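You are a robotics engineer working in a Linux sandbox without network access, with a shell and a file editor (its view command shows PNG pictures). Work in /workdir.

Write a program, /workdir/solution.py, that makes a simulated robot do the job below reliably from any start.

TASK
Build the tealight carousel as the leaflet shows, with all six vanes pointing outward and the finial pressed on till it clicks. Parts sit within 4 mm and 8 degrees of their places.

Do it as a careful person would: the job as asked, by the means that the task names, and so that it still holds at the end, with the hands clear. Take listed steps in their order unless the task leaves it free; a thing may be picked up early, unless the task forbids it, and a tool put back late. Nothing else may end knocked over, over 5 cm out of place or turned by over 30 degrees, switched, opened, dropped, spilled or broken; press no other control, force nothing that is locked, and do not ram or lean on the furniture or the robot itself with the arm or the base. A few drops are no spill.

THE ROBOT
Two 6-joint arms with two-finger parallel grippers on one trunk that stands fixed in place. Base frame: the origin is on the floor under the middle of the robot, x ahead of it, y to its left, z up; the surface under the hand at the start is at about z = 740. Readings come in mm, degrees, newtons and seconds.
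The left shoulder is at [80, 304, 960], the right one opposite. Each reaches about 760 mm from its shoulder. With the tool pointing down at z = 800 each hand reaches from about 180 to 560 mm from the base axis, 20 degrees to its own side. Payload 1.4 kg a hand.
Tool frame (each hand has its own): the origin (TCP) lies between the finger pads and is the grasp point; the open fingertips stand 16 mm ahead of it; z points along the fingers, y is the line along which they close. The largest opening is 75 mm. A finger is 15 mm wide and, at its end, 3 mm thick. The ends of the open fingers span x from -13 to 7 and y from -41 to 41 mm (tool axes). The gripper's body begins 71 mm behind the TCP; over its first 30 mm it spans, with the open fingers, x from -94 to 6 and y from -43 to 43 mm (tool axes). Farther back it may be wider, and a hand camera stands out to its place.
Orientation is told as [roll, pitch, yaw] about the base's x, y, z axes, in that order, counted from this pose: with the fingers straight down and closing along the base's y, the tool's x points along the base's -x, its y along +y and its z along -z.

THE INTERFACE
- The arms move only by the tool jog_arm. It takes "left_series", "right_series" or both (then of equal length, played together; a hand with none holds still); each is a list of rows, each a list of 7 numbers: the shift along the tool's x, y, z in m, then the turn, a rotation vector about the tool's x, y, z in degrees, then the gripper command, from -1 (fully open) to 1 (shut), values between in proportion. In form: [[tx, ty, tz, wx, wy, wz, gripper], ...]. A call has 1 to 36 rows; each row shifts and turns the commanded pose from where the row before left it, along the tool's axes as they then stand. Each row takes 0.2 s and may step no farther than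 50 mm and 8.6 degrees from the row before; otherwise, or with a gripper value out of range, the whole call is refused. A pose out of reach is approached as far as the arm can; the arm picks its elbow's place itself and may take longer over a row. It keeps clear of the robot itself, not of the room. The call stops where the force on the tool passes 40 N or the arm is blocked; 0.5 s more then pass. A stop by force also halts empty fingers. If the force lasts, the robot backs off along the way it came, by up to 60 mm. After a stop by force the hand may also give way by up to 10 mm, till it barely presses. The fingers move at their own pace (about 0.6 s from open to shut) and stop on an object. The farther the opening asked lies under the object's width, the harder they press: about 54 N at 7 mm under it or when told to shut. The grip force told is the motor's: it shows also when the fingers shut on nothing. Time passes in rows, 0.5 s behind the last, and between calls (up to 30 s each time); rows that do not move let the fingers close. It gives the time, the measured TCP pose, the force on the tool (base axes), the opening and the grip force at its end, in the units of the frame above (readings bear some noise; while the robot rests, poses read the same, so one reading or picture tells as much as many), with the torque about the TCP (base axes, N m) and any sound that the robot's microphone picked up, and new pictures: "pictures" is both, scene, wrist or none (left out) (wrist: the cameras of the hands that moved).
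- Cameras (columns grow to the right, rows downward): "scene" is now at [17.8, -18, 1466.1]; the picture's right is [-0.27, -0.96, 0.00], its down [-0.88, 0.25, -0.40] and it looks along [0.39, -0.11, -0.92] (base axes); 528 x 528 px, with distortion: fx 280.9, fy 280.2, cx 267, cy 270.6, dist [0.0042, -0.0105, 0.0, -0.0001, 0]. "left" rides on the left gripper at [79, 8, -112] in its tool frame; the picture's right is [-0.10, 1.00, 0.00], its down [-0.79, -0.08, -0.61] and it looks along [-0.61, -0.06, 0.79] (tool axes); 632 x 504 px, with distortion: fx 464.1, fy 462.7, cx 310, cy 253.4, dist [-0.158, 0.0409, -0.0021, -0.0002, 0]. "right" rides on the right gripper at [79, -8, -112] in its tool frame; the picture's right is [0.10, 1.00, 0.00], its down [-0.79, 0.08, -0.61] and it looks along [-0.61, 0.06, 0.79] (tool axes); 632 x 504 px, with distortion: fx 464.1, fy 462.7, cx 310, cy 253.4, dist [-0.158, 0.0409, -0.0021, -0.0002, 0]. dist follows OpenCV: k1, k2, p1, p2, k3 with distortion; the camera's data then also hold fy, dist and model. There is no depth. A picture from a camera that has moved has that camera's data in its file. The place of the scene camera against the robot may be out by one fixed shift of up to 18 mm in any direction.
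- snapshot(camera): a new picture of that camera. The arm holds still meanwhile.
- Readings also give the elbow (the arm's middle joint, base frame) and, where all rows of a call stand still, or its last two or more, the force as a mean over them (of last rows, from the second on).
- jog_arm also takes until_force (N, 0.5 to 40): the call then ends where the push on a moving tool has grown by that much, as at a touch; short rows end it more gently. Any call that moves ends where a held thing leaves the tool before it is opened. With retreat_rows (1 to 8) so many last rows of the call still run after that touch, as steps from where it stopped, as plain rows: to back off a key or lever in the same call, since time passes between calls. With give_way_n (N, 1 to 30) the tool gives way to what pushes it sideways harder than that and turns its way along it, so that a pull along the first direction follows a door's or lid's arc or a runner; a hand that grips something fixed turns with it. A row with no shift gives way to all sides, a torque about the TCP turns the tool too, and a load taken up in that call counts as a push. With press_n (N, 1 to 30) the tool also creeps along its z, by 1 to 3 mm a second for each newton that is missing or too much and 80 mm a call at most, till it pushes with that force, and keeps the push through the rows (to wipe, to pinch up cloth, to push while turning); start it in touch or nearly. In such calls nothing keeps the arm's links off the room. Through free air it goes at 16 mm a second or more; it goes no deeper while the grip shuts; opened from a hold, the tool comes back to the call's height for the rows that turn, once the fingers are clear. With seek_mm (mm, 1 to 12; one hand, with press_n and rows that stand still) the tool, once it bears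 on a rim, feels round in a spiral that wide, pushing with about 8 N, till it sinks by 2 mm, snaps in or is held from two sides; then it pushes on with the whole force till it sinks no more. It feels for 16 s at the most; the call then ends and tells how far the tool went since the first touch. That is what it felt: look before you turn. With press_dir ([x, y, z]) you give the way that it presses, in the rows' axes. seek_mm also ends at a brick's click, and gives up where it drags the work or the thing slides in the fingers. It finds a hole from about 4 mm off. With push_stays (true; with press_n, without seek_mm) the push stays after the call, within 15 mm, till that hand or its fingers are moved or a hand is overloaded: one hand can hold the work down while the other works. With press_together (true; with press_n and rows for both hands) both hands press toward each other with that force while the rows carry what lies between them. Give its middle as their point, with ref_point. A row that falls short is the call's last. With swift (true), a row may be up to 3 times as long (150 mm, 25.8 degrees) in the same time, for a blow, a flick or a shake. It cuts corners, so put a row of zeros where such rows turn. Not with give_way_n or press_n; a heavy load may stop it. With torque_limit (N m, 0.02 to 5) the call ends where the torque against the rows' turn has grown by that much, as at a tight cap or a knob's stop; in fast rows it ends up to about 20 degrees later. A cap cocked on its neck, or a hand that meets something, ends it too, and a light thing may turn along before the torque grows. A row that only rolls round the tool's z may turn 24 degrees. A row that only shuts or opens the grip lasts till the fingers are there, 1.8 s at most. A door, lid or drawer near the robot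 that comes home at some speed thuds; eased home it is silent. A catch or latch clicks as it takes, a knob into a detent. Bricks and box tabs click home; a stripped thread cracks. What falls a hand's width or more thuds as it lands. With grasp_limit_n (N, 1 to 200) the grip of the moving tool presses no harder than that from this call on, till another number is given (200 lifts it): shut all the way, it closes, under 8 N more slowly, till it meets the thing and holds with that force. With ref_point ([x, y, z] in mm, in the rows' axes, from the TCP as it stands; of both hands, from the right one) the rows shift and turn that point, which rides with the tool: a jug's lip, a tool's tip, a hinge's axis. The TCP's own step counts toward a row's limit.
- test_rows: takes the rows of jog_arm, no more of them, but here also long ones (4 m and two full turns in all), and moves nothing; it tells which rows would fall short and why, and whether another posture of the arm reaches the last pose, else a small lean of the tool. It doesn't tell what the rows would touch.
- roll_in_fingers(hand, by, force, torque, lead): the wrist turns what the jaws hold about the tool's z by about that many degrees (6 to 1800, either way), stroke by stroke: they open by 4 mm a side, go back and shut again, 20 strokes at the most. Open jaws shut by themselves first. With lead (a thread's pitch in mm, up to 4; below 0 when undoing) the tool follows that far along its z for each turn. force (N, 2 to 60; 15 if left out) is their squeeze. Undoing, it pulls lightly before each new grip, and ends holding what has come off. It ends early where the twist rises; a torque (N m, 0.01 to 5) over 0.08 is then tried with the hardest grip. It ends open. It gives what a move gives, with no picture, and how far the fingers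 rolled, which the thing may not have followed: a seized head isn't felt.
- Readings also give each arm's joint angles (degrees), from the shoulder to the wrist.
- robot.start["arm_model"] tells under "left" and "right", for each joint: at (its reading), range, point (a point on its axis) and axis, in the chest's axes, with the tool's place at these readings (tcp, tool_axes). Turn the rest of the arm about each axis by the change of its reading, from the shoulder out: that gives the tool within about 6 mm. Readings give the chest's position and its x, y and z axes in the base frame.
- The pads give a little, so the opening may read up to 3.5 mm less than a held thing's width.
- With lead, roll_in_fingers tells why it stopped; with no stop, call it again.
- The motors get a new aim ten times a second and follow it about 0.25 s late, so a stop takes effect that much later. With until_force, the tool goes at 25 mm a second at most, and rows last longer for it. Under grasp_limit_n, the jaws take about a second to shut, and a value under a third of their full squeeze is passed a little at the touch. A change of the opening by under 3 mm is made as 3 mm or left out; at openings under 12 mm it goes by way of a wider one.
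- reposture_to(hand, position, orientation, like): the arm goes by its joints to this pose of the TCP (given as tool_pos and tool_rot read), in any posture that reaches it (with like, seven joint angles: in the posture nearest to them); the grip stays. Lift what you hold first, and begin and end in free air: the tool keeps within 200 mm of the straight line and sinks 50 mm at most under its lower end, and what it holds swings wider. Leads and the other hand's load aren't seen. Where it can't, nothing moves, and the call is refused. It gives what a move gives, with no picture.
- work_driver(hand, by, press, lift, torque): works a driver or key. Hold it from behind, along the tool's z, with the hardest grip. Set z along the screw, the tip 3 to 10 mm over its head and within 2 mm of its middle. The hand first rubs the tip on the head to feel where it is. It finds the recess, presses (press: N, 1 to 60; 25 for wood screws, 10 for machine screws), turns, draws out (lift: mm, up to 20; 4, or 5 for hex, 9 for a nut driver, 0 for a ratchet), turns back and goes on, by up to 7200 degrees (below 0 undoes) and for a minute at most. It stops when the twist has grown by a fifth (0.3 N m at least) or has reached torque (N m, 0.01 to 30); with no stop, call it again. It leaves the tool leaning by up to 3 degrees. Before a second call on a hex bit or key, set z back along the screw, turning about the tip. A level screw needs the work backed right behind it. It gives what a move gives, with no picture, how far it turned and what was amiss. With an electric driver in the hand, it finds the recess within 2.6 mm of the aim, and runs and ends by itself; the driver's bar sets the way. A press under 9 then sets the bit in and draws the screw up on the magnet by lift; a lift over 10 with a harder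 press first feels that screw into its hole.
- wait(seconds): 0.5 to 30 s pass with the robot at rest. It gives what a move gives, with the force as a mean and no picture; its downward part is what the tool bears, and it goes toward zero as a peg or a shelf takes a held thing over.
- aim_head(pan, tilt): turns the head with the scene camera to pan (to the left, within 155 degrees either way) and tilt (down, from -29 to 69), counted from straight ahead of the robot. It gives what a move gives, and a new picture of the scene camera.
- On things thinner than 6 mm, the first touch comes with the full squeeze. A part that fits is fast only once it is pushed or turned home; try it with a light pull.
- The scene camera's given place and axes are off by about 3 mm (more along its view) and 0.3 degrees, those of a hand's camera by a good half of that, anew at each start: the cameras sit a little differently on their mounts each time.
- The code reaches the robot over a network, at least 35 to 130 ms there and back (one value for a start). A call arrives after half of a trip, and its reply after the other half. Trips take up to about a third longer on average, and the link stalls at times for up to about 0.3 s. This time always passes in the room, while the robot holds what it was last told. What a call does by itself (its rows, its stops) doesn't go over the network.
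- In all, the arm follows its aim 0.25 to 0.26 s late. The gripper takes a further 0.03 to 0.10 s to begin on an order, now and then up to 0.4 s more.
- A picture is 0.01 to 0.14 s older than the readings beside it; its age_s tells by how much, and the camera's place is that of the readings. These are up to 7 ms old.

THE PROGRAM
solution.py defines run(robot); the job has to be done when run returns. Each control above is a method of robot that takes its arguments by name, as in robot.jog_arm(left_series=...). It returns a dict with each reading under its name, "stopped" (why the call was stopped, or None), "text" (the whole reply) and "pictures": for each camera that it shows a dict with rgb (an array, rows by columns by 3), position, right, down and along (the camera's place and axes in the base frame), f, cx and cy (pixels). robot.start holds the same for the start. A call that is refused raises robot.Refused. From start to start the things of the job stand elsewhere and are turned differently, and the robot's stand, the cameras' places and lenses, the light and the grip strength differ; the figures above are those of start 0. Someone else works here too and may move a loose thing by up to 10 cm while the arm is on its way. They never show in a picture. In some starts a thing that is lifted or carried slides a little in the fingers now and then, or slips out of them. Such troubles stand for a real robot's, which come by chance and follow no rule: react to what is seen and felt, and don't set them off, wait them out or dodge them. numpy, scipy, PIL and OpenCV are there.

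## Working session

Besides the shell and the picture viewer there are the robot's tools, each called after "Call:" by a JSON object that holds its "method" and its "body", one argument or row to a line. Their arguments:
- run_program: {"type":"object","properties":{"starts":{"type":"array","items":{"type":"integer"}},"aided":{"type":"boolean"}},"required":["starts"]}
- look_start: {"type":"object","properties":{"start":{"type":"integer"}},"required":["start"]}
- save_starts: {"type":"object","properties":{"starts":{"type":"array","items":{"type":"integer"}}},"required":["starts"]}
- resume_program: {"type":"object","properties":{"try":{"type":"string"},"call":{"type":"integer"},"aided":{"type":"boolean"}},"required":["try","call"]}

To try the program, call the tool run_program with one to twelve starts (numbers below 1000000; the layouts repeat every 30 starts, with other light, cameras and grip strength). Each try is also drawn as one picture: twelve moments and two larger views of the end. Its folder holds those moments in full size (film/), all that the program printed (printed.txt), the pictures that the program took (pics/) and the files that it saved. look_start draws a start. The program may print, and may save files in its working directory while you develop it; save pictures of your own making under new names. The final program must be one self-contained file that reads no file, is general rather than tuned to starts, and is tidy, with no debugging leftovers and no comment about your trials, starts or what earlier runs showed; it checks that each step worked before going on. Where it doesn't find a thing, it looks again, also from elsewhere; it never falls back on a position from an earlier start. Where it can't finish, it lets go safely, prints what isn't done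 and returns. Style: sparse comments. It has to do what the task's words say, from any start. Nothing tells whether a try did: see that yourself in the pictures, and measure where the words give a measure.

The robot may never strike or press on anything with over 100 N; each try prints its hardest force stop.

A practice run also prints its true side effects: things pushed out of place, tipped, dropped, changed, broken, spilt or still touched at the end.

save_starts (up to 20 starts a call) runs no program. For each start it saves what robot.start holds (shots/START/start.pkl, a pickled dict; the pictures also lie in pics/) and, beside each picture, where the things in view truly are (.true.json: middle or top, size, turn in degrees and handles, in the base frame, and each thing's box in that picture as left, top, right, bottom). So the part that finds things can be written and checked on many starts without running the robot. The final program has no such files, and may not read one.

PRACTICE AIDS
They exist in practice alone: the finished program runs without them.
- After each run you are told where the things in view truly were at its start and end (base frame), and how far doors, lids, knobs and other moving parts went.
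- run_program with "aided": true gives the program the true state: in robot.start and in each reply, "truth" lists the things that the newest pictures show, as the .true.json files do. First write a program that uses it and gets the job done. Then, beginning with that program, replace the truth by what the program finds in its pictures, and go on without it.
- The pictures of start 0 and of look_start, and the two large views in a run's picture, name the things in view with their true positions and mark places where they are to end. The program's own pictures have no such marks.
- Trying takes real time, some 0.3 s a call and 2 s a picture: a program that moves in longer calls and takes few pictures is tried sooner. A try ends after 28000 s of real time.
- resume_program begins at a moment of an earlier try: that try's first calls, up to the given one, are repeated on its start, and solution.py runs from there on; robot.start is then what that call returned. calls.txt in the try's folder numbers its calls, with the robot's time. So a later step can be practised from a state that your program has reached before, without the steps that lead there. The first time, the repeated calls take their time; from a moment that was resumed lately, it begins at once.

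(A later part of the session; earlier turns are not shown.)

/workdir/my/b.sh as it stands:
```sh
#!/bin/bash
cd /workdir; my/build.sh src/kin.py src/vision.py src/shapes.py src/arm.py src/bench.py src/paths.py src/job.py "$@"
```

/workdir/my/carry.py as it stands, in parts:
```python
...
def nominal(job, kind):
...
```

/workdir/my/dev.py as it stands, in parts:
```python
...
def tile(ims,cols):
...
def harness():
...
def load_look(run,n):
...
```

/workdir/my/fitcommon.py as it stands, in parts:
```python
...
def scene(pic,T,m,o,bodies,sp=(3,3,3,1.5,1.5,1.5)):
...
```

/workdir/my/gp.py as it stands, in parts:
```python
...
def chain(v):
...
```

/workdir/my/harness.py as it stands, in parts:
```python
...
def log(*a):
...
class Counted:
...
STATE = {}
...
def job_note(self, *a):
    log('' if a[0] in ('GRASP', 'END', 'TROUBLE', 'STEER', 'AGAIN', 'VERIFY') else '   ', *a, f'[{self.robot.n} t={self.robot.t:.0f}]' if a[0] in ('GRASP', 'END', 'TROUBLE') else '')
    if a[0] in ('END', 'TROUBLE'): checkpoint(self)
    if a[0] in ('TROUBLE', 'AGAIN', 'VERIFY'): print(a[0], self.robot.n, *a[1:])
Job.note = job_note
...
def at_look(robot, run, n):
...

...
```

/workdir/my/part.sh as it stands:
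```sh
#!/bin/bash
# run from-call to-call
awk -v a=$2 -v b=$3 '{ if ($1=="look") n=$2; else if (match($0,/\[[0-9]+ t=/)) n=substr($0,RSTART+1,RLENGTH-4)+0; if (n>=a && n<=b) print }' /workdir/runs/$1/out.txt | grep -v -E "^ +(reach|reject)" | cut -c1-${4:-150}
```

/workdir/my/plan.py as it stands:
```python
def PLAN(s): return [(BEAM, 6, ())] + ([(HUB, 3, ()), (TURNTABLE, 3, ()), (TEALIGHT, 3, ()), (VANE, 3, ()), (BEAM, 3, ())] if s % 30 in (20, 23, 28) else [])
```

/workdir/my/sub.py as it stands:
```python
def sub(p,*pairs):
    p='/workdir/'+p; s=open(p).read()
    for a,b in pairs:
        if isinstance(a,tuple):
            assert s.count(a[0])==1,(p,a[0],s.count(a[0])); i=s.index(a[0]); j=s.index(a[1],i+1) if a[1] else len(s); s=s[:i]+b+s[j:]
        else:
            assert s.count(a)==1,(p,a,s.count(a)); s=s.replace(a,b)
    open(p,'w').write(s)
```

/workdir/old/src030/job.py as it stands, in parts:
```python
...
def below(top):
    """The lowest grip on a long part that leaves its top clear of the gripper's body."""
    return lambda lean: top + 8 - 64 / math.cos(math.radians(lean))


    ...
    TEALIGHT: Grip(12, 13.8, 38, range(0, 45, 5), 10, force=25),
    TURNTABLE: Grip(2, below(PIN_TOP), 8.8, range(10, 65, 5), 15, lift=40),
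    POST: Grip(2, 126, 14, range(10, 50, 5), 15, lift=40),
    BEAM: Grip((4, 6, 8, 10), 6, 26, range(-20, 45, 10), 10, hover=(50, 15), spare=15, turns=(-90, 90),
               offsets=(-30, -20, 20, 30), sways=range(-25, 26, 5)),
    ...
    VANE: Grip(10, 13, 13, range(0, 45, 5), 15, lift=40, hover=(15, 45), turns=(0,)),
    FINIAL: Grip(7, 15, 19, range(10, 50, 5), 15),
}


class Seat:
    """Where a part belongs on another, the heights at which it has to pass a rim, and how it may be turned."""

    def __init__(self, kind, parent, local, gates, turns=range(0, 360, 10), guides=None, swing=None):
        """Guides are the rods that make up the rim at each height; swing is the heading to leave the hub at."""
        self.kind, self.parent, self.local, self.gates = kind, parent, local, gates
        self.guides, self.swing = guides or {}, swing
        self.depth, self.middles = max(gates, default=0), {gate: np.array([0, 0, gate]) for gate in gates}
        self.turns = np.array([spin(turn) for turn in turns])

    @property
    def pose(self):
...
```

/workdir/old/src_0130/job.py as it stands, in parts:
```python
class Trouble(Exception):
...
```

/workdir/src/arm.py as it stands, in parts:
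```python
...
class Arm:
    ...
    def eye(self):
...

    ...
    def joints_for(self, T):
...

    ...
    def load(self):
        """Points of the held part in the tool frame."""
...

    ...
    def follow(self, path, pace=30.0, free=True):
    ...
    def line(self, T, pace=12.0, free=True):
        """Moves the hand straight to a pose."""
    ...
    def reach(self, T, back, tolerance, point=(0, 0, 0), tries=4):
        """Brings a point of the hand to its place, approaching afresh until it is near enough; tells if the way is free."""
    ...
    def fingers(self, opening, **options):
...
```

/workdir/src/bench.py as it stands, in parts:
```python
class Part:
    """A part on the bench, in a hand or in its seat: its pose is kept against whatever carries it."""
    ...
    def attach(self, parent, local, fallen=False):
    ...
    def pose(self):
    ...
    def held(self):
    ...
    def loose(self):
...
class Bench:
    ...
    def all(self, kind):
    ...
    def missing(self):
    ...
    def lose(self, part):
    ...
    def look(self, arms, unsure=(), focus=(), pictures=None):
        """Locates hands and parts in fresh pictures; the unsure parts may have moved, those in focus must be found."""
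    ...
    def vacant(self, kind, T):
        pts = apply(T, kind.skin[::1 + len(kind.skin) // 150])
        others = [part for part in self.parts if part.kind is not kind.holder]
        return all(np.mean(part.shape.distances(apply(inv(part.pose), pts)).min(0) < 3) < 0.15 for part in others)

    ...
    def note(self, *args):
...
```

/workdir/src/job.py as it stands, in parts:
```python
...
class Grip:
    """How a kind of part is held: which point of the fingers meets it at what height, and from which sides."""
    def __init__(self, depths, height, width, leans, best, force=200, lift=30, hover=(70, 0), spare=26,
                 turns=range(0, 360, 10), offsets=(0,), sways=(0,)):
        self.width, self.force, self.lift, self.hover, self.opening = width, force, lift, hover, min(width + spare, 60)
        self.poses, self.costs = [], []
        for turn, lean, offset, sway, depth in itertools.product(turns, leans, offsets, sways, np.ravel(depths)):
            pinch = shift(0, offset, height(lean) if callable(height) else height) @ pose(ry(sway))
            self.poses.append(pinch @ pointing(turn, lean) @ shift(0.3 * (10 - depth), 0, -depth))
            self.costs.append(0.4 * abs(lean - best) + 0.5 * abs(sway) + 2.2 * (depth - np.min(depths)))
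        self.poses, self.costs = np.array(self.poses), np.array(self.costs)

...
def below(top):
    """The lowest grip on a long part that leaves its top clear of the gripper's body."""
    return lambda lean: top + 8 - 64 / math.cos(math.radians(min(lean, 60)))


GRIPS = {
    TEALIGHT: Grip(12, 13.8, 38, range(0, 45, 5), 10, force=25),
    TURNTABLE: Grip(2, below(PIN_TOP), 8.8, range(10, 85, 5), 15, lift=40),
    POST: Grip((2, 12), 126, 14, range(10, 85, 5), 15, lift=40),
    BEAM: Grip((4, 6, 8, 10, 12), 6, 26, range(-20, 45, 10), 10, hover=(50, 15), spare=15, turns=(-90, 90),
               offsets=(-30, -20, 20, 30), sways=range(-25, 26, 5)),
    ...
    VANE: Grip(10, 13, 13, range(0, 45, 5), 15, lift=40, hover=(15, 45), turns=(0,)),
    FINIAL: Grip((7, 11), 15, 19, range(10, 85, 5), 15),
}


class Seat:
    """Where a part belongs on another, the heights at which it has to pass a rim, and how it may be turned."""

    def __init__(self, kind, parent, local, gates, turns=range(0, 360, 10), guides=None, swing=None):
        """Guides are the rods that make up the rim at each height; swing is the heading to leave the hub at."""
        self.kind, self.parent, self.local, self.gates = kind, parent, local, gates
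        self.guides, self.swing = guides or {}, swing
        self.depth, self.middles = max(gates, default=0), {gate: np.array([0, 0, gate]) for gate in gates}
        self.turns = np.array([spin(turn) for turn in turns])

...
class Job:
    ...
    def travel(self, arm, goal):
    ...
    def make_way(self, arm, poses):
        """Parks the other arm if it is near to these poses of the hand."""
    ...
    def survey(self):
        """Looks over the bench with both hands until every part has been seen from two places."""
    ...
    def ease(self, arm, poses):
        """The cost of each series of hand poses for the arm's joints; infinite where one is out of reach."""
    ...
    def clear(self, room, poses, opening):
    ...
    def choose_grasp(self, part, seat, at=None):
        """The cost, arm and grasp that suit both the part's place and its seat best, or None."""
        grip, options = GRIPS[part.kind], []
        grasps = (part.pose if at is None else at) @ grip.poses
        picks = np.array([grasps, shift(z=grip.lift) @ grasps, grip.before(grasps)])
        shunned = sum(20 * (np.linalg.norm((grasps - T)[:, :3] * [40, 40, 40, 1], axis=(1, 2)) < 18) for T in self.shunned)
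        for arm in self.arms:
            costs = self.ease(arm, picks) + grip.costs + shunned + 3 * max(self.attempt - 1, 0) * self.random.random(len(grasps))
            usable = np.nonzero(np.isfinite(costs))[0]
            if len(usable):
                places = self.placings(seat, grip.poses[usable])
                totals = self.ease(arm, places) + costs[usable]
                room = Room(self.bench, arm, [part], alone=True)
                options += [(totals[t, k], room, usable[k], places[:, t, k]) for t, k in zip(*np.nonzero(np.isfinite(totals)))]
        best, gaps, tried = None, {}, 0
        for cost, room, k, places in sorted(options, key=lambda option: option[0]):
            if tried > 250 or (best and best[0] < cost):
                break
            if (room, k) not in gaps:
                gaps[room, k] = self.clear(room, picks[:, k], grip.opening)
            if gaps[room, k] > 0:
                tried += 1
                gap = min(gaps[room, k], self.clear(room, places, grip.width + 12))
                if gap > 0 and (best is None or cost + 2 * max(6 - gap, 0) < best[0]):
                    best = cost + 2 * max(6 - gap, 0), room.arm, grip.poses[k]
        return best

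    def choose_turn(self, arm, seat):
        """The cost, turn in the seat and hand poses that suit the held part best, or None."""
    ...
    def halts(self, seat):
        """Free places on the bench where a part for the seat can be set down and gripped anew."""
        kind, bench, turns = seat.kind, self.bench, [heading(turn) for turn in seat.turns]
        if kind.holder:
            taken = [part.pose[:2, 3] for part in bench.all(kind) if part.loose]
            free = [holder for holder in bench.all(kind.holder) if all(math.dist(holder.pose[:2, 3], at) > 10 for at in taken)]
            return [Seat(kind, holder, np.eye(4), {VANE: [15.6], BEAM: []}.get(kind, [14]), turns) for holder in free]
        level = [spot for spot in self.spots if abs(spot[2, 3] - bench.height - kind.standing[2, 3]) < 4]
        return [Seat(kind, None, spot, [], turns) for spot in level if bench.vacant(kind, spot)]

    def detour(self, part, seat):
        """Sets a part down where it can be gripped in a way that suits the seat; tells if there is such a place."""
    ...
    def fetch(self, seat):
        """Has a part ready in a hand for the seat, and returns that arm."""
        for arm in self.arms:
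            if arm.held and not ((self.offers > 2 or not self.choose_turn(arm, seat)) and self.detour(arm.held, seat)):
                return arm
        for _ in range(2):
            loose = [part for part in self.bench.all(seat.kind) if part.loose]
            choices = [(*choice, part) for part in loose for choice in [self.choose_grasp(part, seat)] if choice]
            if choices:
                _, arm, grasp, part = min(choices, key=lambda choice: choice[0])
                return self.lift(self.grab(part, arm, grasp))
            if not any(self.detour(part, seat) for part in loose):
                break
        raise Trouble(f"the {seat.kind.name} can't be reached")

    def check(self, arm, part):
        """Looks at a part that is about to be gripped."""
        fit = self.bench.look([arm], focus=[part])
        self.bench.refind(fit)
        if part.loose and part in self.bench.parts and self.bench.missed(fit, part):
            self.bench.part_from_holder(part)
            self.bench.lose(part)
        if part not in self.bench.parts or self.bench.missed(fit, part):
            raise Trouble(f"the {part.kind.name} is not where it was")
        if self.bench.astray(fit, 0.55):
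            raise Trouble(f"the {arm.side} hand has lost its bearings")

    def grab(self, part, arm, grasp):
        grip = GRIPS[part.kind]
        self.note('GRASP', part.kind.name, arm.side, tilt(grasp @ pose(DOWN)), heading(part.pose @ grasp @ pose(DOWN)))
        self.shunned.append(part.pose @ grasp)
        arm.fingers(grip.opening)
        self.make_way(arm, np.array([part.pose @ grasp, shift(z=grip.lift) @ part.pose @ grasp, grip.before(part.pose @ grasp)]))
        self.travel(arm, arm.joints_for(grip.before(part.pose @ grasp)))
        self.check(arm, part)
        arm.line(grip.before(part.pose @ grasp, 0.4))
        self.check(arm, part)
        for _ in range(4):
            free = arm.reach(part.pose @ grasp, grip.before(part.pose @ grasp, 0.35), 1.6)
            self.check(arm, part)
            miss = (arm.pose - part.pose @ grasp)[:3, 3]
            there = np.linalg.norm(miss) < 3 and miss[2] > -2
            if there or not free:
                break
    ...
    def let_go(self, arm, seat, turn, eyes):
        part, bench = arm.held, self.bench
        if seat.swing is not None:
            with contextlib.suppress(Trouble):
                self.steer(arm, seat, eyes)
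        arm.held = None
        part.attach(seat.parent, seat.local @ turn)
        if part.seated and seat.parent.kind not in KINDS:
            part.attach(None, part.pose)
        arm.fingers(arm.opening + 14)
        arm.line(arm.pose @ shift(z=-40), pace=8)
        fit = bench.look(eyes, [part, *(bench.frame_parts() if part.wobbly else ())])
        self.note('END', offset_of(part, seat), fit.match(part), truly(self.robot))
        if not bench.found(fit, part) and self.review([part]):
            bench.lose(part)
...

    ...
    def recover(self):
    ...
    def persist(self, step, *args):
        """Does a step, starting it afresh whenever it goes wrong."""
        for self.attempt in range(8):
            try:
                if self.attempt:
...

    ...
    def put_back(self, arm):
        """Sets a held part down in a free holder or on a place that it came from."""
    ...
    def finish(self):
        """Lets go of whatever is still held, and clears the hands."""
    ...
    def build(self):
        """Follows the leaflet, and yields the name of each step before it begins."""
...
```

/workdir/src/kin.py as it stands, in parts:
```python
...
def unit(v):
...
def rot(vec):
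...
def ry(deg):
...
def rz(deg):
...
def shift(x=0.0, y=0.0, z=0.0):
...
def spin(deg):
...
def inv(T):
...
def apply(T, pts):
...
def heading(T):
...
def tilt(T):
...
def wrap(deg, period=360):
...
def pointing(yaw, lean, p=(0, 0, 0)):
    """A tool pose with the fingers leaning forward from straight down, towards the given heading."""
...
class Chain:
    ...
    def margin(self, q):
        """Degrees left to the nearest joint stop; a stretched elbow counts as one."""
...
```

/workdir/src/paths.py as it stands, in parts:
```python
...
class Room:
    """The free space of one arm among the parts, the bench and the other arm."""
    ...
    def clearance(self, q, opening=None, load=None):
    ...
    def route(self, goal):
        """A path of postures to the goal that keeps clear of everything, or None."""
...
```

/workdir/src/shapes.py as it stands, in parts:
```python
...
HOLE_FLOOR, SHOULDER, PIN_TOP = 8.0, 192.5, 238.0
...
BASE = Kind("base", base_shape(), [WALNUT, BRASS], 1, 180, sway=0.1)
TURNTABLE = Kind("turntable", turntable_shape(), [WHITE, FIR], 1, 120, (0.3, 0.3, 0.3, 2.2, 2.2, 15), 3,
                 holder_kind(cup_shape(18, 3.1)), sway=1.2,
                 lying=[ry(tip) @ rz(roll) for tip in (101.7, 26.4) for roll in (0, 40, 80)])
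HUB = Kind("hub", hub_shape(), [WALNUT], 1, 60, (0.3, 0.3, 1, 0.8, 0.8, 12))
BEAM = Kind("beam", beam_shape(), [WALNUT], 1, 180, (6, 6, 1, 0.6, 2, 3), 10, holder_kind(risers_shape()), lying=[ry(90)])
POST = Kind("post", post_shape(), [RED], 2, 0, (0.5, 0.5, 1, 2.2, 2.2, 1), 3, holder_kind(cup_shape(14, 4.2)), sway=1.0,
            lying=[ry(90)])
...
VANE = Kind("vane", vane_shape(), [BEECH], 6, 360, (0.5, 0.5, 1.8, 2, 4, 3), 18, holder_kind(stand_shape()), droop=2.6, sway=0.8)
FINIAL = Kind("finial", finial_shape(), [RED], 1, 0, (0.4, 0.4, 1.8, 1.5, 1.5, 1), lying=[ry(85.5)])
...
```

```bash
cd /workdir; cat > /tmp/e.py <<'E'
exec(open('/workdir/my/sub.py').read())
sub('src/job.py',
('''            pinch = shift(0, offset, height(lean) if callable(height) else height) @ pose(ry(sway))
            self.poses.append(pinch @ pointing(turn, lean) @ shift(0.3 * (10 - depth), 0, -depth))
            self.costs.append(0.4 * abs(lean - best) + 0.5 * abs(sway) + 2.2 * (depth - np.min(depths)))
''','''            if depth + 0.3 * abs(sway) < 18:  # else the higher finger would miss the part
                pinch = shift(0, offset, height(lean) if callable(height) else height) @ pose(ry(sway))
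                self.poses.append(pinch @ pointing(turn, lean) @ shift(0.3 * (10 - depth), 0, -depth))
                self.costs.append(0.4 * abs(lean - best) + 0.5 * abs(sway) + 2.2 * (depth - np.min(depths)))
'''),
("    return lambda lean: top + 8 - 64 / math.cos(math.radians(min(lean, 60)))","    return lambda lean: top + 8 - 64 / math.cos(math.radians(lean))"),
("Grip(2, below(PIN_TOP), 8.8, range(10, 85, 5), 15, lift=40)","Grip(2, below(PIN_TOP), 8.8, range(10, 65, 5), 15, lift=40)"),
("Grip((2, 12), 126, 14, range(10, 85, 5), 15, lift=40)","Grip(2, 126, 14, range(10, 50, 5), 15, lift=40)"),
("Grip((4, 6, 8, 10, 12), 6, 26,","Grip((4, 6, 8, 10), 6, 26,"),
('''    FINIAL: Grip((7, 11), 15, 19, range(10, 85, 5), 15),
}
''','''    FINIAL: Grip(7, 15, 19, range(10, 50, 5), 15),
}
PICKUPS = {
    **GRIPS,
    TURNTABLE: Grip(2, 125, 8.8, range(60, 85, 5), 60, lift=40),
    POST: Grip((11, 13), 126, 14, range(55, 85, 5), 60, lift=40),
    BEAM: Grip(range(4, 15, 2), 6, 26, range(-20, 45, 10), 10, hover=(50, 15), spare=11, turns=(-90, 90),
               offsets=(-70, -50, -25, 25, 50, 70), sways=range(-25, 26, 5)),
    FINIAL: Grip((9, 11), 15, 19, range(55, 85, 5), 60),
}


def grip_for(part):
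    return (PICKUPS if part.fallen else GRIPS)[part.kind]
'''),
('''gates, turns=range(0, 360, 10), guides=None, swing=None):''','''gates, turns=range(0, 360, 10), guides=None, swing=None, tilts=(0,)):'''),
("self.turns = np.array([spin(turn) for turn in turns])","self.turns = np.array([pose(ry(by) @ rz(turn)) for by in tilts for turn in turns])"),
("        grip, options = GRIPS[part.kind], []\n","        grip, options = grip_for(part) if at is None else GRIPS[part.kind], []\n"),
('''            return [Seat(kind, holder, np.eye(4), {VANE: [15.6], BEAM: []}.get(kind, [14]), turns) for holder in free]
''','''            gates, tilts = {VANE: ([15.6], [0]), BEAM: ([], range(-16, 17, 8))}.get(kind, ([14], [0]))
            return [Seat(kind, holder, np.eye(4), gates, turns, tilts=tilts) for holder in free]
'''),
('''            if not any(self.detour(part, seat) for part in loose):
                break
        raise Trouble(f"the {seat.kind.name} can't be reached")
''','''            if not any(self.detour(part, seat) for part in loose):
                break
        if seat.kind is BEAM and loose and loose[0].fallen:
            self.rake(loose[0])
        raise Trouble(f"the {seat.kind.name} can't be reached")

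    def rake(self, beam):
        """Draws a fallen beam nearer with the fingertips, which also topples it if it stands on its narrow side."""
        arm = min(self.arms, key=lambda arm: np.linalg.norm(arm.chain.foot - beam.pose[:3, 3]))
        across = spin(wrap(np.angle(beam.pose[:3, 1] @ [1, 1j, 0], deg=True) - 90, 180))
        far, _, top = np.abs(across.T @ beam.pose)[:3, :3] @ [13, 0, 6]
        room, options = Room(self.bench, arm, [beam], alone=True), []
        for offset, lean, stroke in itertools.product(range(-50, 51, 25), range(0, 40, 5), (24, 34, 44)):
            start = shift(*apply(beam.pose, (0, offset, 6))) @ across @ pointing(0, lean, (far + 8, 0, top - 7)) @ shift(-7, 0, -16)
            pull = shift(*-stroke * across[:3, 0])
            poses = np.array([start, shift(z=45) @ start, shift(z=2) @ pull @ start])
            cost = self.ease(arm, poses[:, None])[0] + 0.2 * abs(offset) + 0.4 * lean - stroke
            if np.isfinite(cost) and self.clear(room, poses, 45) > 0:
                skin = apply(shift(*8 * across[:3, 0]) @ pull @ beam.pose, BEAM.sparse)
                options.append((cost + 3 * np.sum(room.tree.query(skin)[0] < 3), poses))
        self.note('RAKE', len(options), far, top)
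        if options:
            start, above, end = min(options, key=lambda option: option[0])[1]
            arm.fingers(45)
            self.make_way(arm, np.array([start, above, end]))
            self.travel(arm, arm.joints_for(above))
            self.check(arm, beam)
            arm.reach(start, shift(z=20) @ start, 2)
            arm.line(end, pace=4, free=False)
            arm.line(shift(z=45) @ end, pace=8)
            self.bench.lose(beam)
'''),
('''        grip = GRIPS[part.kind]
        self.note('GRASP',''','''        grip = grip_for(part)
        self.note('GRASP','''),
("        part.attach(seat.parent, seat.local @ turn)\n","        part.attach(seat.parent, seat.local @ spin(heading(turn)))\n"),
("'STEER', 'AGAIN', 'VERIFY') else","'STEER', 'AGAIN', 'VERIFY', 'RAKE') else") if 0 else ("for self.attempt in range(8):","for self.attempt in range(9):"),
)
sub('src/bench.py',("        others = [part for part in self.parts if part.kind is not kind.holder]\n","        others = [part for part in self.parts if part.kind is not kind.holder and not part.held]\n"))
E
python3 /tmp/e.py
cat > my/slip.py <<'E'
def run(robot):
    job = at_look(robot, '030_start23', 256); arm = job.arms[1]; bench = job.bench
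    bench.look([arm]); part = arm.held
    seat = nominal(job, BEAM); _, turn, poses = job.choose_turn(arm, seat); job.make_way(arm, poses)
    here, there = arm.q.copy(), arm.joints_for(shift(z=4) @ poses[1])
    path = Room(bench, arm).route(there)
    try:
        for q in np.linspace(here, path[0], 13)[1:]:
            arm.follow([q], pace=8); bench.look([arm])
    except Trouble as t:
        job.recover()
    for step in job.build():
        log('STEP', step, job.robot.n)
        if step == 'hub': break
E
my/b.sh my/harness.py my/plan.py my/carry.py my/slip.py
```

```text
(no output)
```

Call:
{"method": "resume_program", "body": {
  "try": "030_start23",
  "call": 256,
  "aided": true
}}

```text
start 23: the program ran to its end; ended at 868 s after 94 calls; force stops 0; side effects: none; picture: runs/038_start23/film.png
truly, at the start (base frame, mm): carousel base middle [469.0, -198.0, 763.0], turned -90.0 degrees; tree turntable middle [488.0, 132.0, 871.0], turned -90.0 degrees; tealight middle [329.0, -34.0, 757.0], turned -90.0 degrees; tealight middle [328.0, 38.0, 757.0], turned -90.0 degrees; tealight middle [401.0, -34.0, 757.0], turned -90.0 degrees; tealight middle [400.0, 38.0, 757.0], turned -90.0 degrees; turned post middle [333.0, 111.0, 836.0], turned -90.0 degrees; turned post middle [333.0, 171.0, 836.0], turned -90.0 degrees; top beam middle [595.0, -458.0, 765.0], turned -90.0 degrees; spoked hub middle [518.0, -3.0, 767.0], turned -80.0 degrees; fan vane middle [357.0, -379.0, 769.0], turned 0.0 degrees; fan vane middle [357.0, -459.0, 769.0], turned 0.0 degrees; fan vane middle [357.0, -539.0, 769.0], turned 0.0 degrees; fan vane middle [482.0, -378.0, 769.0], turned 0.0 degrees; fan vane middle [482.0, -458.0, 769.0], turned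 0.0 degrees; fan vane middle [482.0, -538.0, 769.0], turned 0.0 degrees
truly, at the end (base frame, mm): carousel base middle [469.0, -198.0, 763.0], turned -90.0 degrees; tree turntable middle [469.0, -199.0, 876.0], turned -89.0 degrees; tealight middle [402.0, -143.0, 779.0], turned -104.0 degrees; tealight middle [403.0, -255.0, 779.0], turned -100.0 degrees; tealight middle [534.0, -143.0, 779.0], turned -117.0 degrees; tealight middle [535.0, -255.0, 779.0], turned -126.0 degrees; turned post middle [469.0, -279.0, 841.0], turned -146.0 degrees; turned post middle [469.0, -118.0, 841.0], turned -125.0 degrees; top beam middle [469.0, -198.0, 917.0], turned -90.0 degrees; spoked hub middle [518.0, -3.0, 767.0], turned -80.0 degrees; fan vane middle [357.0, -379.0, 769.0], turned 0.0 degrees; fan vane middle [357.0, -459.0, 769.0], turned 0.0 degrees; fan vane middle [357.0, -539.0, 769.0], turned 0.0 degrees; fan vane middle [482.0, -378.0, 769.0], turned 0.0 degrees; fan vane middle [482.0, -458.0, 769.0], turned 0.0 degrees; fan vane middle [482.0, -538.0, 769.0], turned 0.0 degrees
```

```bash
cd /workdir; my/part.sh 038_start23 0 330 150 | grep -v -E "^ +(sink|tap|seen|poised)" | head -60
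```

```text
  look 257 r 151/211 d=1.1mm,0.2° held 0.84/187 [ 0.1 -0.1  0.2 -0.1 -0.1 -0.3] vane14:0.55/94 0.3s
  look 260 r 242/304 d=0.5mm,0.1° held 0.83/187 [ 0.  -0.   0.  -0.1 -0.   0.1] 0.3s
  STOPPED 261 stopped in row 8 (right hand): the held thing left the tool; the commanded pose is now the measured one
  text 261 stopped in row 8 (right hand): the held thing left the tool; the commanded pose is now the measured one
  look 265 r 1205/1462 d=3.1mm,0.6° 0.8s
      found beam [ 611. -405.] [  0.95 268.     0.95   0.8    0.93]
STEP tealights 265
STEP turntable 265
STEP posts 265
STEP beam 265
 GRASP beam right 22.27 -85.32 [265 t=694]
  look 268 r 427/489 d=3.2mm,1.5° 0.4s
  look 270 r 345/417 d=1.4mm,0.3° 0.2s
  look 273 r 315/390 d=1.2mm,0.3° vane12:0.53/57 0.2s
    opening 27.2 [ 2.34  0.34 -1.1 ] 
  look 276 r 204/237 d=0.5mm,0.3° held 0.84/173 [-0.2  0.1 -0.6  0.3 -0.5  1.4] 0.2s
  look 280 r 713/908 d=5.2mm,1.9° l 1383/1647 d=1.5mm,0.7° held 0.86/346 [ 0.1 -0.1 -0.  -0.6 -0.2  0.4] 1.4s
    hover off [  1.63   5.48 105.76] tilt [-0.9  -1.46] yaw 0.2 2 
  look 285 r 720/956 d=0.4mm,0.1° l 1406/1642 d=0.2mm,0.1° held 0.88/349 [-0.  -0.  -0.  -0.3  0.   0.2] 0.7s
  look 288 r 700/932 d=0.2mm,0.1° l 1358/1625 d=0.1mm,0.1° held 0.89/354 [ 0.  -0.   0.1 -0.2 -0.1  0.1] 1.0s
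  look 294 r 695/961 d=0.5mm,0.2° l 1367/1617 d=0.1mm,0.0° held 0.90/342 [ 0.1 -0.   0.3 -0.1 -0.3  0. ] 1.0s
  look 297 r 790/1032 d=0.7mm,0.1° l 1358/1602 d=0.2mm,0.0° held 0.84/335 [-0.  -0.   0.1 -0.2 -0.1  0.1] 1.0s
  look 300 r 811/1048 d=0.1mm,0.1° l 1400/1617 d=0.1mm,0.0° held 0.80/346 [-0.1 -0.   0.2 -0.  -0.1  0. ] 1.1s
  look 304 r 759/1024 d=0.3mm,0.1° l 1393/1618 d=0.2mm,0.0° held 0.84/343 [-0.1  0.  -0.  -0.1  0.2  0.1] 1.0s
  look 307 r 799/1049 d=0.2mm,0.1° l 1392/1626 d=0.1mm,0.0° held 0.80/342 [-0.   0.   0.1  0.  -0.1 -0. ] 1.1s
  look 311 r 756/1020 d=0.2mm,0.0° l 1402/1632 d=0.1mm,0.0° held 0.84/338 [-0.1  0.  -0.  -0.   0.1  0.1] 1.0s
  look 314 r 817/1069 d=0.7mm,0.1° l 1409/1640 d=0.1mm,0.1° held 0.82/331 [-0.  -0.   0.3  0.1 -0.2 -0. ] 1.0s
  look 318 r 765/1017 d=0.4mm,0.1° l 1399/1628 d=0.1mm,0.0° held 0.83/335 [-0.1  0.  -0.1 -0.   0.2  0. ] 1.0s
  look 321 r 821/1086 d=0.1mm,0.1° l 1389/1634 d=0.1mm,0.1° held 0.83/340 [-0.1  0.   0.  -0.  -0.   0. ] 1.2s
  look 324 r 762/1035 d=0.3mm,0.1° l 1367/1622 d=0.1mm,0.0° held 0.82/336 [-0.  0.  0. -0.  0.  0.] 1.0s
  look 327 r 809/1044 d=0.3mm,0.1° l 1369/1607 d=0.1mm,0.0° held 0.80/341 [-0.  -0.   0.1 -0.1 -0.   0. ] 1.1s
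  look 330 r 840/1058 d=0.9mm,0.1° l 1353/1598 d=0.2mm,0.0° held 0.79/323 [ 0.  -0.   0.2  0.  -0.3  0. ] 1.1s
```

```bash
cd /workdir; cat > my/drops.py <<'E'
def truth_of(job, name):
    t = (job.robot.truth or {}).get(name); return t and (t['centre'], t['yaw'], t['size'])
NAMES = {BEAM: 'top beam', TURNTABLE: 'tree turntable', HUB: 'spoked hub', POST: 'turned post', FINIAL: 'finial'}
def ready(job, kind):
    seat = nominal(job, kind); arm = job.fetch(seat)
    choice = job.choose_turn(arm, seat)
    if not choice: raise Trouble('seat out of reach')
    return arm
def run(robot):
    t0 = time.time(); s = int(os.getcwd().split('start')[-1].split('_')[0]); rnd = np.random.default_rng(s + SEED)
    job = STATE['job'] = Job(Counted(robot)); job.survey(); bench = job.bench; base = bench.all(BASE)[0].pose[:3, 3]
    for kind, count in PLAN(s):
        try:
            arm = job.persist(ready, job, kind); home = arm.held.pose[:3, 3].copy(); home[2] = bench.height
            for k in range(count):
                part = arm.held
                for _ in range(300):
                    if kind is BEAM:
                        T = shift(*home + rnd.uniform([0, 20, 45], [35, 130, 90])) @ spin(rnd.uniform(-20, 20)) @ pose(ry(-rnd.uniform(0, 60))) @ spin(180 * (abs(heading(part.pose)) > 90))
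                    else:
                        T = shift(*home + unit((base - home) * [1, 1, 0]) * rnd.uniform(20, 55) + [0, 0, rnd.uniform(40, 70)]) @ pose(rot(rnd.normal(0, 0.06, 3))) @ spin(heading(part.pose))
                    q = arm.joints_for(T @ inv(part.local))
                    if arm.chain.margin(q) > 3 and Room(bench, arm).clearance(q, arm.opening + 25, arm.load())[0] > 3: break
                job.travel(arm, q); log('DROP', kind.name, T[:3, 3], tilt(T))
                bench.lose(part); arm.fingers(arm.opening + 25); job.robot.wait(seconds=2)
                job.recover(); part = [p for p in bench.all(kind) if p.fallen][0]
                print('landed', kind.name, job.robot.n, apply(part.pose, kind.skin.mean(0)) - [0, 0, bench.height - 749], round(tilt(part.pose)), truth_of(job, NAMES[kind])[:2])
                arm = job.persist(ready, job, kind); print('  ready', job.robot.n)
            job.put_back(arm)
        except Trouble as t:
            print('FAILED', kind.name, job.robot.n, t); log('FAILED', kind.name, t); job.finish()
            for k in bench.missing(): bench.parts.append(Part(k, shift(2000, 0, 0)))
    print(job.robot.n, f't {job.robot.t:.0f} real {time.time() - t0:.0f} cpu {time.process_time():.0f}')
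E
cat > my/plan.py <<'E'
SEED = 0
def PLAN(s): return [(BEAM, 5)]
E
sed -i "s/'STEER', 'AGAIN', 'VERIFY') else/'STEER', 'AGAIN', 'VERIFY', 'RAKE') else/; s/if a\[0\] in ('TROUBLE', 'AGAIN', 'VERIFY'): print/if a[0] in ('TROUBLE', 'AGAIN', 'VERIFY', 'RAKE'): print/" my/harness.py; my/b.sh my/harness.py my/plan.py my/carry.py my/drops.py; python3 -c "
import json,glob
print([t for t in json.load(open(glob.glob('/workdir/shots/1/pics/*scene.true.json')[0]))['things'] if t['name']=='top beam'])"
```

```text
[{'name': 'top beam', 'centre': [586.0, -463.0, 765.0], 'size': [192.0, 26.0, 12.0], 'yaw': -91.0, 'tilt': 0, 'foot_top_z': [759.0, 771.0], 'box': [342, 279, 412, 342]}]
```

Call:
{"method": "run_program", "body": {
  "starts": [11,16,9,20],
  "aided": true
}}

```text
start 11: the program ran to its end; ended at 592 s after 205 calls; force stops 0; side effects: none; picture: runs/039_start11/film.png
truly, at the start (base frame, mm): carousel base middle [460.0, -205.0, 763.0], turned -90.0 degrees; tree turntable middle [480.0, 125.0, 871.0], turned -90.0 degrees; tealight middle [320.0, -40.0, 757.0], turned -90.0 degrees; tealight middle [320.0, 32.0, 757.0], turned -90.0 degrees; tealight middle [392.0, -40.0, 757.0], turned -90.0 degrees; tealight middle [392.0, 32.0, 757.0], turned -90.0 degrees; turned post middle [325.0, 105.0, 836.0], turned -90.0 degrees; turned post middle [325.0, 165.0, 836.0], turned -90.0 degrees; top beam middle [585.0, -465.0, 765.0], turned -90.0 degrees; spoked hub middle [510.0, -10.0, 767.0], turned -80.0 degrees; fan vane middle [347.0, -385.0, 769.0], turned 0.0 degrees; fan vane middle [347.0, -465.0, 769.0], turned 0.0 degrees; fan vane middle [347.0, -545.0, 769.0], turned 0.0 degrees; fan vane middle [472.0, -385.0, 769.0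], turned 0.0 degrees; fan vane middle [472.0, -465.0, 769.0], turned 0.0 degrees; fan vane middle [472.0, -545.0, 769.0], turned 0.0 degrees
truly, at the end (base frame, mm): carousel base middle [460.0, -205.0, 763.0], turned -90.0 degrees; tree turntable middle [480.0, 125.0, 871.0], turned -90.0 degrees; tealight middle [320.0, -40.0, 757.0], turned -90.0 degrees; tealight middle [320.0, 32.0, 757.0], turned -90.0 degrees; tealight middle [392.0, -40.0, 757.0], turned -90.0 degrees; tealight middle [392.0, 32.0, 757.0], turned -90.0 degrees; turned post middle [325.0, 105.0, 836.0], turned -90.0 degrees; turned post middle [325.0, 165.0, 836.0], turned -90.0 degrees; top beam middle [608.0, -373.0, 762.0], turned -77.0 degrees; spoked hub middle [510.0, -10.0, 767.0], turned -80.0 degrees; fan vane middle [347.0, -385.0, 769.0], turned 0.0 degrees; fan vane middle [347.0, -465.0, 769.0], turned 0.0 degrees; fan vane middle [347.0, -545.0, 769.0], turned 0.0 degrees; fan vane middle [472.0, -385.0, 769.0], turned 0.0 degrees; fan vane middle [472.0, -465.0, 769.0], turned 0.0 degrees; fan vane middle [472.0, -545.0, 769.0], turned 0.0 degrees
landed beam 30 [ 585.65 -384.82  760.67] 5 ([580.0, -389.0, 763.0], -108.0)
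  ready 43
landed beam 49 [ 605.78 -387.49  759.35] 4 ([598.0, -393.0, 764.0], -95.0)
  ready 59
landed beam 73 [ 604.14 -372.45  760.83] 10 ([608.0, -373.0, 762.0], -77.0)
TROUBLE 84 the beam is not where it was
TROUBLE 109 the beam is not where it was
TROUBLE 117 the beam is not where it was
TROUBLE 133 the beam is not where it was
RAKE 152 3 9.139153027753263 14.104917408856267
TROUBLE 155 the right hand has lost its bearings
RAKE 155 3 9.139153027753263 14.104917408856267
TROUBLE 157 the right hand has lost its bearings
RAKE 157 3 9.139153027753263 14.104917408856267
TROUBLE 159 the beam is not where it was
TROUBLE 181 the beam is not where it was
TROUBLE 203 the beam is not where it was
FAILED beam 203 the beam is not where it was
205 t 592 real 475 cpu 184

start 16: the program ran to its end; ended at 375 s after 144 calls; force stops 0; side effects: none; picture: runs/039_start16/film.png
truly, at the start (base frame, mm): carousel base middle [471.0, -202.0, 763.0], turned -90.0 degrees; tree turntable middle [489.0, 128.0, 871.0], turned -90.0 degrees; tealight middle [330.0, -38.0, 757.0], turned -90.0 degrees; tealight middle [329.0, 34.0, 757.0], turned -90.0 degrees; tealight middle [402.0, -37.0, 757.0], turned -90.0 degrees; tealight middle [401.0, 35.0, 757.0], turned -90.0 degrees; turned post middle [334.0, 107.0, 836.0], turned -90.0 degrees; turned post middle [333.0, 167.0, 836.0], turned -90.0 degrees; top beam middle [598.0, -461.0, 765.0], turned -90.0 degrees; spoked hub middle [520.0, -6.0, 767.0], turned -80.0 degrees; fan vane middle [359.0, -383.0, 769.0], turned 0.0 degrees; fan vane middle [360.0, -463.0, 769.0], turned 0.0 degrees; fan vane middle [360.0, -543.0, 769.0], turned 0.0 degrees; fan vane middle [484.0, -382.0, 769.0], turned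 0.0 degrees; fan vane middle [485.0, -462.0, 769.0], turned 0.0 degrees; fan vane middle [485.0, -542.0, 769.0], turned 0.0 degrees
truly, at the end (base frame, mm): carousel base middle [471.0, -202.0, 763.0], turned -90.0 degrees; tree turntable middle [489.0, 128.0, 871.0], turned -90.0 degrees; tealight middle [330.0, -38.0, 757.0], turned -90.0 degrees; tealight middle [329.0, 34.0, 757.0], turned -90.0 degrees; tealight middle [402.0, -37.0, 757.0], turned -90.0 degrees; tealight middle [401.0, 35.0, 757.0], turned -90.0 degrees; turned post middle [334.0, 107.0, 836.0], turned -90.0 degrees; turned post middle [333.0, 167.0, 836.0], turned -90.0 degrees; top beam middle [625.0, -409.0, 765.0], turned -93.0 degrees; spoked hub middle [520.0, -6.0, 767.0], turned -80.0 degrees; fan vane middle [359.0, -383.0, 769.0], turned 0.0 degrees; fan vane middle [360.0, -463.0, 769.0], turned 0.0 degrees; fan vane middle [360.0, -543.0, 769.0], turned 0.0 degrees; fan vane middle [484.0, -382.0, 769.0], turned 0.0 degrees; fan vane middle [485.0, -462.0, 769.0], turned 0.0 degrees; fan vane middle [485.0, -542.0, 769.0], turned 0.0 degrees
landed beam 30 [ 615.94 -391.72  760.29] 5 ([612.0, -394.0, 764.0], -106.0)
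  ready 41
landed beam 47 [ 590.54 -345.33  757.47] 3 ([585.0, -348.0, 761.0], -106.0)
  ready 57
landed beam 63 [ 628.84 -365.05  758.66] 4 ([623.0, -368.0, 762.0], -91.0)
  ready 74
FAILED beam 142 not found again: beam
144 t 374 real 317 cpu 104

start 9: the program ran to its end; ended at 168 s after 58 calls; force stops 0; side effects: none; picture: runs/039_start9/film.png
truly, at the start (base frame, mm): carousel base middle [517.0, -187.0, 763.0], turned -89.0 degrees; tree turntable middle [533.0, 144.0, 871.0], turned -89.0 degrees; tealight middle [375.0, -23.0, 757.0], turned -89.0 degrees; tealight middle [374.0, 49.0, 757.0], turned -89.0 degrees; tealight middle [447.0, -22.0, 757.0], turned -89.0 degrees; tealight middle [446.0, 50.0, 757.0], turned -89.0 degrees; turned post middle [379.0, 122.0, 836.0], turned -89.0 degrees; turned post middle [378.0, 182.0, 836.0], turned -89.0 degrees; top beam middle [644.0, -445.0, 765.0], turned -89.0 degrees; spoked hub middle [565.0, 9.0, 767.0], turned -79.0 degrees; fan vane middle [405.0, -368.0, 769.0], turned 1.0 degrees; fan vane middle [406.0, -448.0, 769.0], turned 1.0 degrees; fan vane middle [407.0, -528.0, 769.0], turned 1.0 degrees; fan vane middle [530.0, -366.0, 769.0], turned 1.0 degrees; fan vane middle [531.0, -446.0, 769.0], turned 1.0 degrees; fan vane middle [532.0, -526.0, 769.0], turned 1.0 degrees
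truly, at the end (base frame, mm): carousel base middle [517.0, -187.0, 763.0], turned -89.0 degrees; tree turntable middle [533.0, 144.0, 871.0], turned -89.0 degrees; tealight middle [375.0, -23.0, 757.0], turned -89.0 degrees; tealight middle [374.0, 49.0, 757.0], turned -89.0 degrees; tealight middle [447.0, -22.0, 757.0], turned -89.0 degrees; tealight middle [446.0, 50.0, 757.0], turned -89.0 degrees; turned post middle [379.0, 122.0, 836.0], turned -89.0 degrees; turned post middle [378.0, 182.0, 836.0], turned -89.0 degrees; top beam middle [673.0, -391.0, 763.0], turned -84.0 degrees; spoked hub middle [565.0, 9.0, 767.0], turned -79.0 degrees; fan vane middle [405.0, -368.0, 769.0], turned 1.0 degrees; fan vane middle [406.0, -448.0, 769.0], turned 1.0 degrees; fan vane middle [407.0, -528.0, 769.0], turned 1.0 degrees; fan vane middle [530.0, -366.0, 769.0], turned 1.0 degrees; fan vane middle [531.0, -446.0, 769.0], turned 1.0 degrees; fan vane middle [532.0, -526.0, 769.0], turned 1.0 degrees
landed beam 56 [ 764.81 -503.7   772.94] 85 ([673.0, -391.0, 763.0], -84.0)
RAKE 56 0 7.028084096957242 13.35476249302903
TROUBLE 56 the beam can't be reached
RAKE 56 0 7.028084096957242 13.35476249302903
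TROUBLE 56 the beam can't be reached
RAKE 56 0 7.028084096957242 13.35476249302903
TROUBLE 56 the beam can't be reached
RAKE 56 0 7.028084096957242 13.35476249302903
TROUBLE 56 the beam can't be reached
RAKE 56 0 7.028084096957242 13.35476249302903
TROUBLE 56 the beam can't be reached
RAKE 56 0 7.028084096957242 13.35476249302903
TROUBLE 56 the beam can't be reached
RAKE 56 0 7.028084096957242 13.35476249302903
TROUBLE 56 the beam can't be reached
RAKE 56 0 7.028084096957242 13.35476249302903
TROUBLE 56 the beam can't be reached
RAKE 56 0 7.028084096957242 13.35476249302903
TROUBLE 56 the beam can't be reached
FAILED beam 56 the beam can't be reached
58 t 168 real 155 cpu 59

start 20: the program ran to its end; ended at 362 s after 143 calls; force stops 0; side effects: none; picture: runs/039_start20/film.png
truly, at the start (base frame, mm): carousel base middle [411.0, -176.0, 763.0], turned -90.0 degrees; tree turntable middle [431.0, 154.0, 871.0], turned -90.0 degrees; tealight middle [271.0, -12.0, 757.0], turned -90.0 degrees; tealight middle [271.0, 60.0, 757.0], turned -90.0 degrees; tealight middle [343.0, -12.0, 757.0], turned -90.0 degrees; tealight middle [343.0, 60.0, 757.0], turned -90.0 degrees; turned post middle [276.0, 133.0, 836.0], turned -90.0 degrees; turned post middle [276.0, 193.0, 836.0], turned -90.0 degrees; top beam middle [537.0, -436.0, 765.0], turned -90.0 degrees; spoked hub middle [461.0, 19.0, 767.0], turned -80.0 degrees; fan vane middle [298.0, -357.0, 769.0], turned 0.0 degrees; fan vane middle [298.0, -437.0, 769.0], turned 0.0 degrees; fan vane middle [299.0, -517.0, 769.0], turned 0.0 degrees; fan vane middle [423.0, -356.0, 769.0], turned 0.0 degrees; fan vane middle [423.0, -436.0, 769.0], turned 0.0 degrees; fan vane middle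 [424.0, -516.0, 769.0], turned 0.0 degrees
truly, at the end (base frame, mm): carousel base middle [411.0, -176.0, 763.0], turned -90.0 degrees; tree turntable middle [431.0, 154.0, 871.0], turned -90.0 degrees; tealight middle [271.0, -12.0, 757.0], turned -90.0 degrees; tealight middle [271.0, 60.0, 757.0], turned -90.0 degrees; tealight middle [343.0, -12.0, 757.0], turned -90.0 degrees; tealight middle [343.0, 60.0, 757.0], turned -90.0 degrees; turned post middle [276.0, 133.0, 836.0], turned -90.0 degrees; turned post middle [276.0, 193.0, 836.0], turned -90.0 degrees; top beam middle [539.0, -435.0, 765.0], turned 90.0 degrees; spoked hub middle [461.0, 19.0, 767.0], turned -80.0 degrees; fan vane middle [298.0, -357.0, 769.0], turned 0.0 degrees; fan vane middle [298.0, -437.0, 769.0], turned 0.0 degrees; fan vane middle [299.0, -517.0, 769.0], turned 0.0 degrees; fan vane middle [423.0, -356.0, 769.0], turned 0.0 degrees; fan vane middle [423.0, -436.0, 769.0], turned 0.0 degrees; fan vane middle [424.0, -516.0, 769.0], turned 0.0 degrees
landed beam 40 [ 537.46 -362.38  760.8 ] 5 ([535.0, -365.0, 764.0], -89.0)
  ready 51
landed beam 57 [ 538.8  -411.46  762.94] 1 ([535.0, -413.0, 765.0], -83.0)
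  ready 68
landed beam 74 [ 556.37 -383.07  762.33] 1 ([552.0, -385.0, 765.0], -107.0)
  ready 84
landed beam 90 [ 563.14 -323.81  759.74] 4 ([560.0, -325.0, 761.0], -97.0)
  ready 104
landed beam 110 [ 547.92 -349.46  760.82] 4 ([544.0, -351.0, 763.0], -93.0)
  ready 121
143 t 362 real 291 cpu 63
```

```bash
cd /workdir; my/part.sh 039_start11 66 135 130 | head -50; echo; grep -A14 "DROP" runs/039_start16/out.txt | tail -15 | cut -c1-130; grep -A12 "DROP" runs/039_start9/out.txt | cut -c1-130
```

```text
  look 67 l 1021/1222 d=14.8mm,1.1° vane8:0.46/57 0.6s
  look 69 r 835/1071 d=0.9mm,0.0° 0.4s
  look 71 l 1059/1221 d=0.2mm,0.2° 0.3s
  look 73 r 985/1157 d=8.5mm,1.7° tealight6:0.55/69 0.5s
      found beam [ 606. -367.] [  0.66 160.     0.43   0.6    0.9 ]
 GRASP beam right 20.0 103.41 [73 t=188]
  look 77 r 485/553 d=14.2mm,1.1° beam17:0.58/131 0.9s
  look 79 r 201/273 d=0.8mm,0.0° beam17:0.60/159 0.8s
  look 84 r 155/211 d=0.4mm,0.2° 0.8s
 TROUBLE the beam is not where it was [84 t=229]
  look 89 r 813/1054 d=9.7mm,0.1° 0.6s
  look 92 l 1082/1228 d=0.7mm,0.3° 0.3s
  look 94 r 838/1039 d=0.9mm,0.0° 0.3s
  look 96 l 1059/1207 d=0.5mm,0.1° 0.2s
  look 98 r 955/1108 d=8.8mm,1.8° tealight6:0.40/67 0.6s
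  look 100 r 1108/1360 d=6.3mm,0.5° vane8:0.41/146 0.5s
  look 102 r 1015/1168 d=6.9mm,0.2° 0.5s
  look 104 r 619/739 d=4.5mm,0.6° 0.4s
  look 106 l 1451/1634 d=7.1mm,0.7° 0.7s
      found beam [ 590. -320.] [ 0.66 77.    0.53  0.59  0.84]
 GRASP beam right 25.0 -69.07 [106 t=294]
  look 109 r 350/524 d=13.6mm,1.6° holder16:0.41/27 beam17:0.44/257 1.8s
 TROUBLE the beam is not where it was [109 t=302]
  look 112 r 1050/1331 d=5.9mm,2.2° vane11:0.51/45 0.8s
  look 114 l 1142/1218 d=13.4mm,0.6° 0.5s
      found beam [ 598. -358.] [ 0.64 92.    0.41  0.68  0.77]
 GRASP beam right 27.99 -66.69 [114 t=322]
  look 117 r 242/492 d=0.0mm,0.0° beam17:0.12/232 1.7s
 TROUBLE the beam is not where it was [117 t=331]
  look 120 r 1025/1250 d=0.4mm,0.1° 0.3s
  look 122 l 1066/1196 d=1.0mm,0.3° 0.5s
  look 124 r 962/1169 d=0.4mm,0.0° 0.3s
  look 126 l 1100/1245 d=0.3mm,0.1° 0.2s
  look 128 r 988/1148 d=9.5mm,1.5° tealight6:0.56/66 0.6s
  look 130 r 1178/1357 d=7.0mm,0.5° 0.5s
      found beam [ 609. -382.] [  0.68 171.     0.59   0.6    0.82]
 GRASP beam right 26.81 -81.36 [130 t=366]
  look 133 r 387/457 d=15.1mm,0.8° beam17:0.58/134 0.8s
 TROUBLE the beam is not where it was [133 t=374]

DROP beam [ 626.18 -408.18  817.87] 8.32
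  look 80 r 789/1070 d=4.7mm,0.7° holder16:0.42/146 0.6s
      reject beam [ 625. -427.] [  0.62 234.     0.18   0.44   0.73]
      reject beam [ 626. -397.] [  0.55 240.     0.12   0.48   0.89]
  look 82 l 923/1064 d=12.1mm,1.0° 0.5s
      reject beam [ 629. -474.] [ 0.62 97.    0.3   0.52  1.  ]
      reject beam [ 630. -404.] [  0.74 178.     0.25   0.45   1.  ]
      reject beam [ 631. -353.] [  0.68 187.     0.24   0.38   0.94]
      reject beam [ 629. -382.] [  0.61 162.     0.21   0.41   1.  ]
      reject beam [ 650. -560.] [ 0.62 29.    0.52  0.28  0.55]
  look 84 r 861/1051 d=0.6mm,0.1° 0.3s
      reject beam [ 627. -415.] [  0.57 210.     0.23   0.46   0.72]
      reject beam [ 628. -440.] [  0.56 206.     0.18   0.45   0.69]
  look 86 l 1023/1156 d=0.6mm,0.2° 0.1s
      reject beam [ 627. -443.] [  0.7  132.     0.23   0.52   1.  ]
DROP beam [ 671.44 -393.72  818.37] 42.96
  look 30 r 907/1030 d=1.6mm,0.3° 0.7s
      reject beam [ 674. -394.] [  0.58 300.     0.19   0.33   1.  ]
      reject beam [ 674. -371.] [  0.67 292.     0.23   0.45   0.95]
  look 32 l 985/1185 d=13.2mm,1.3° 0.6s
      reject beam [ 681. -382.] [  0.61 164.     0.2    0.68   0.93]
      reject beam [ 687. -420.] [  0.59 158.     0.17   0.69   0.92]
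  look 34 r 838/935 d=0.7mm,0.2° 0.3s
  look 36 l 935/1102 d=0.8mm,0.2° vane13:0.57/40 0.4s
  look 38 r 1090/1213 d=2.3mm,0.4° 0.7s
      reject beam [ 670. -365.] [  0.61 128.     0.43   0.41   1.  ]
  look 40 r 1318/1477 d=1.3mm,0.3° 0.8s
      reject beam [ 676. -374.] [  0.65 121.     0.59   0.48   0.61]
```

```bash
cd /workdir; cat > my/raw.py <<'E'
exec(open('/workdir/my/dev.py').read()); harness()
ims=[]
for a in sys.argv[1:]:
    run,n=a.split(':'); job,k=load_look(run,int(n))
    ims+=[np.clip(p.rgb[::-1,::-1,::-1]*1.2,0,255).astype(np.uint8) for p in k['pictures'].values()]
cv2.imwrite(W+'my/a.png',tile(ims,min(3,len(ims))))
E
python3 my/raw.py 039_start11:73 039_start11:79 039_start16:80 039_start16:82 039_start9:30 039_start9:32
```

```text
(no output)
```

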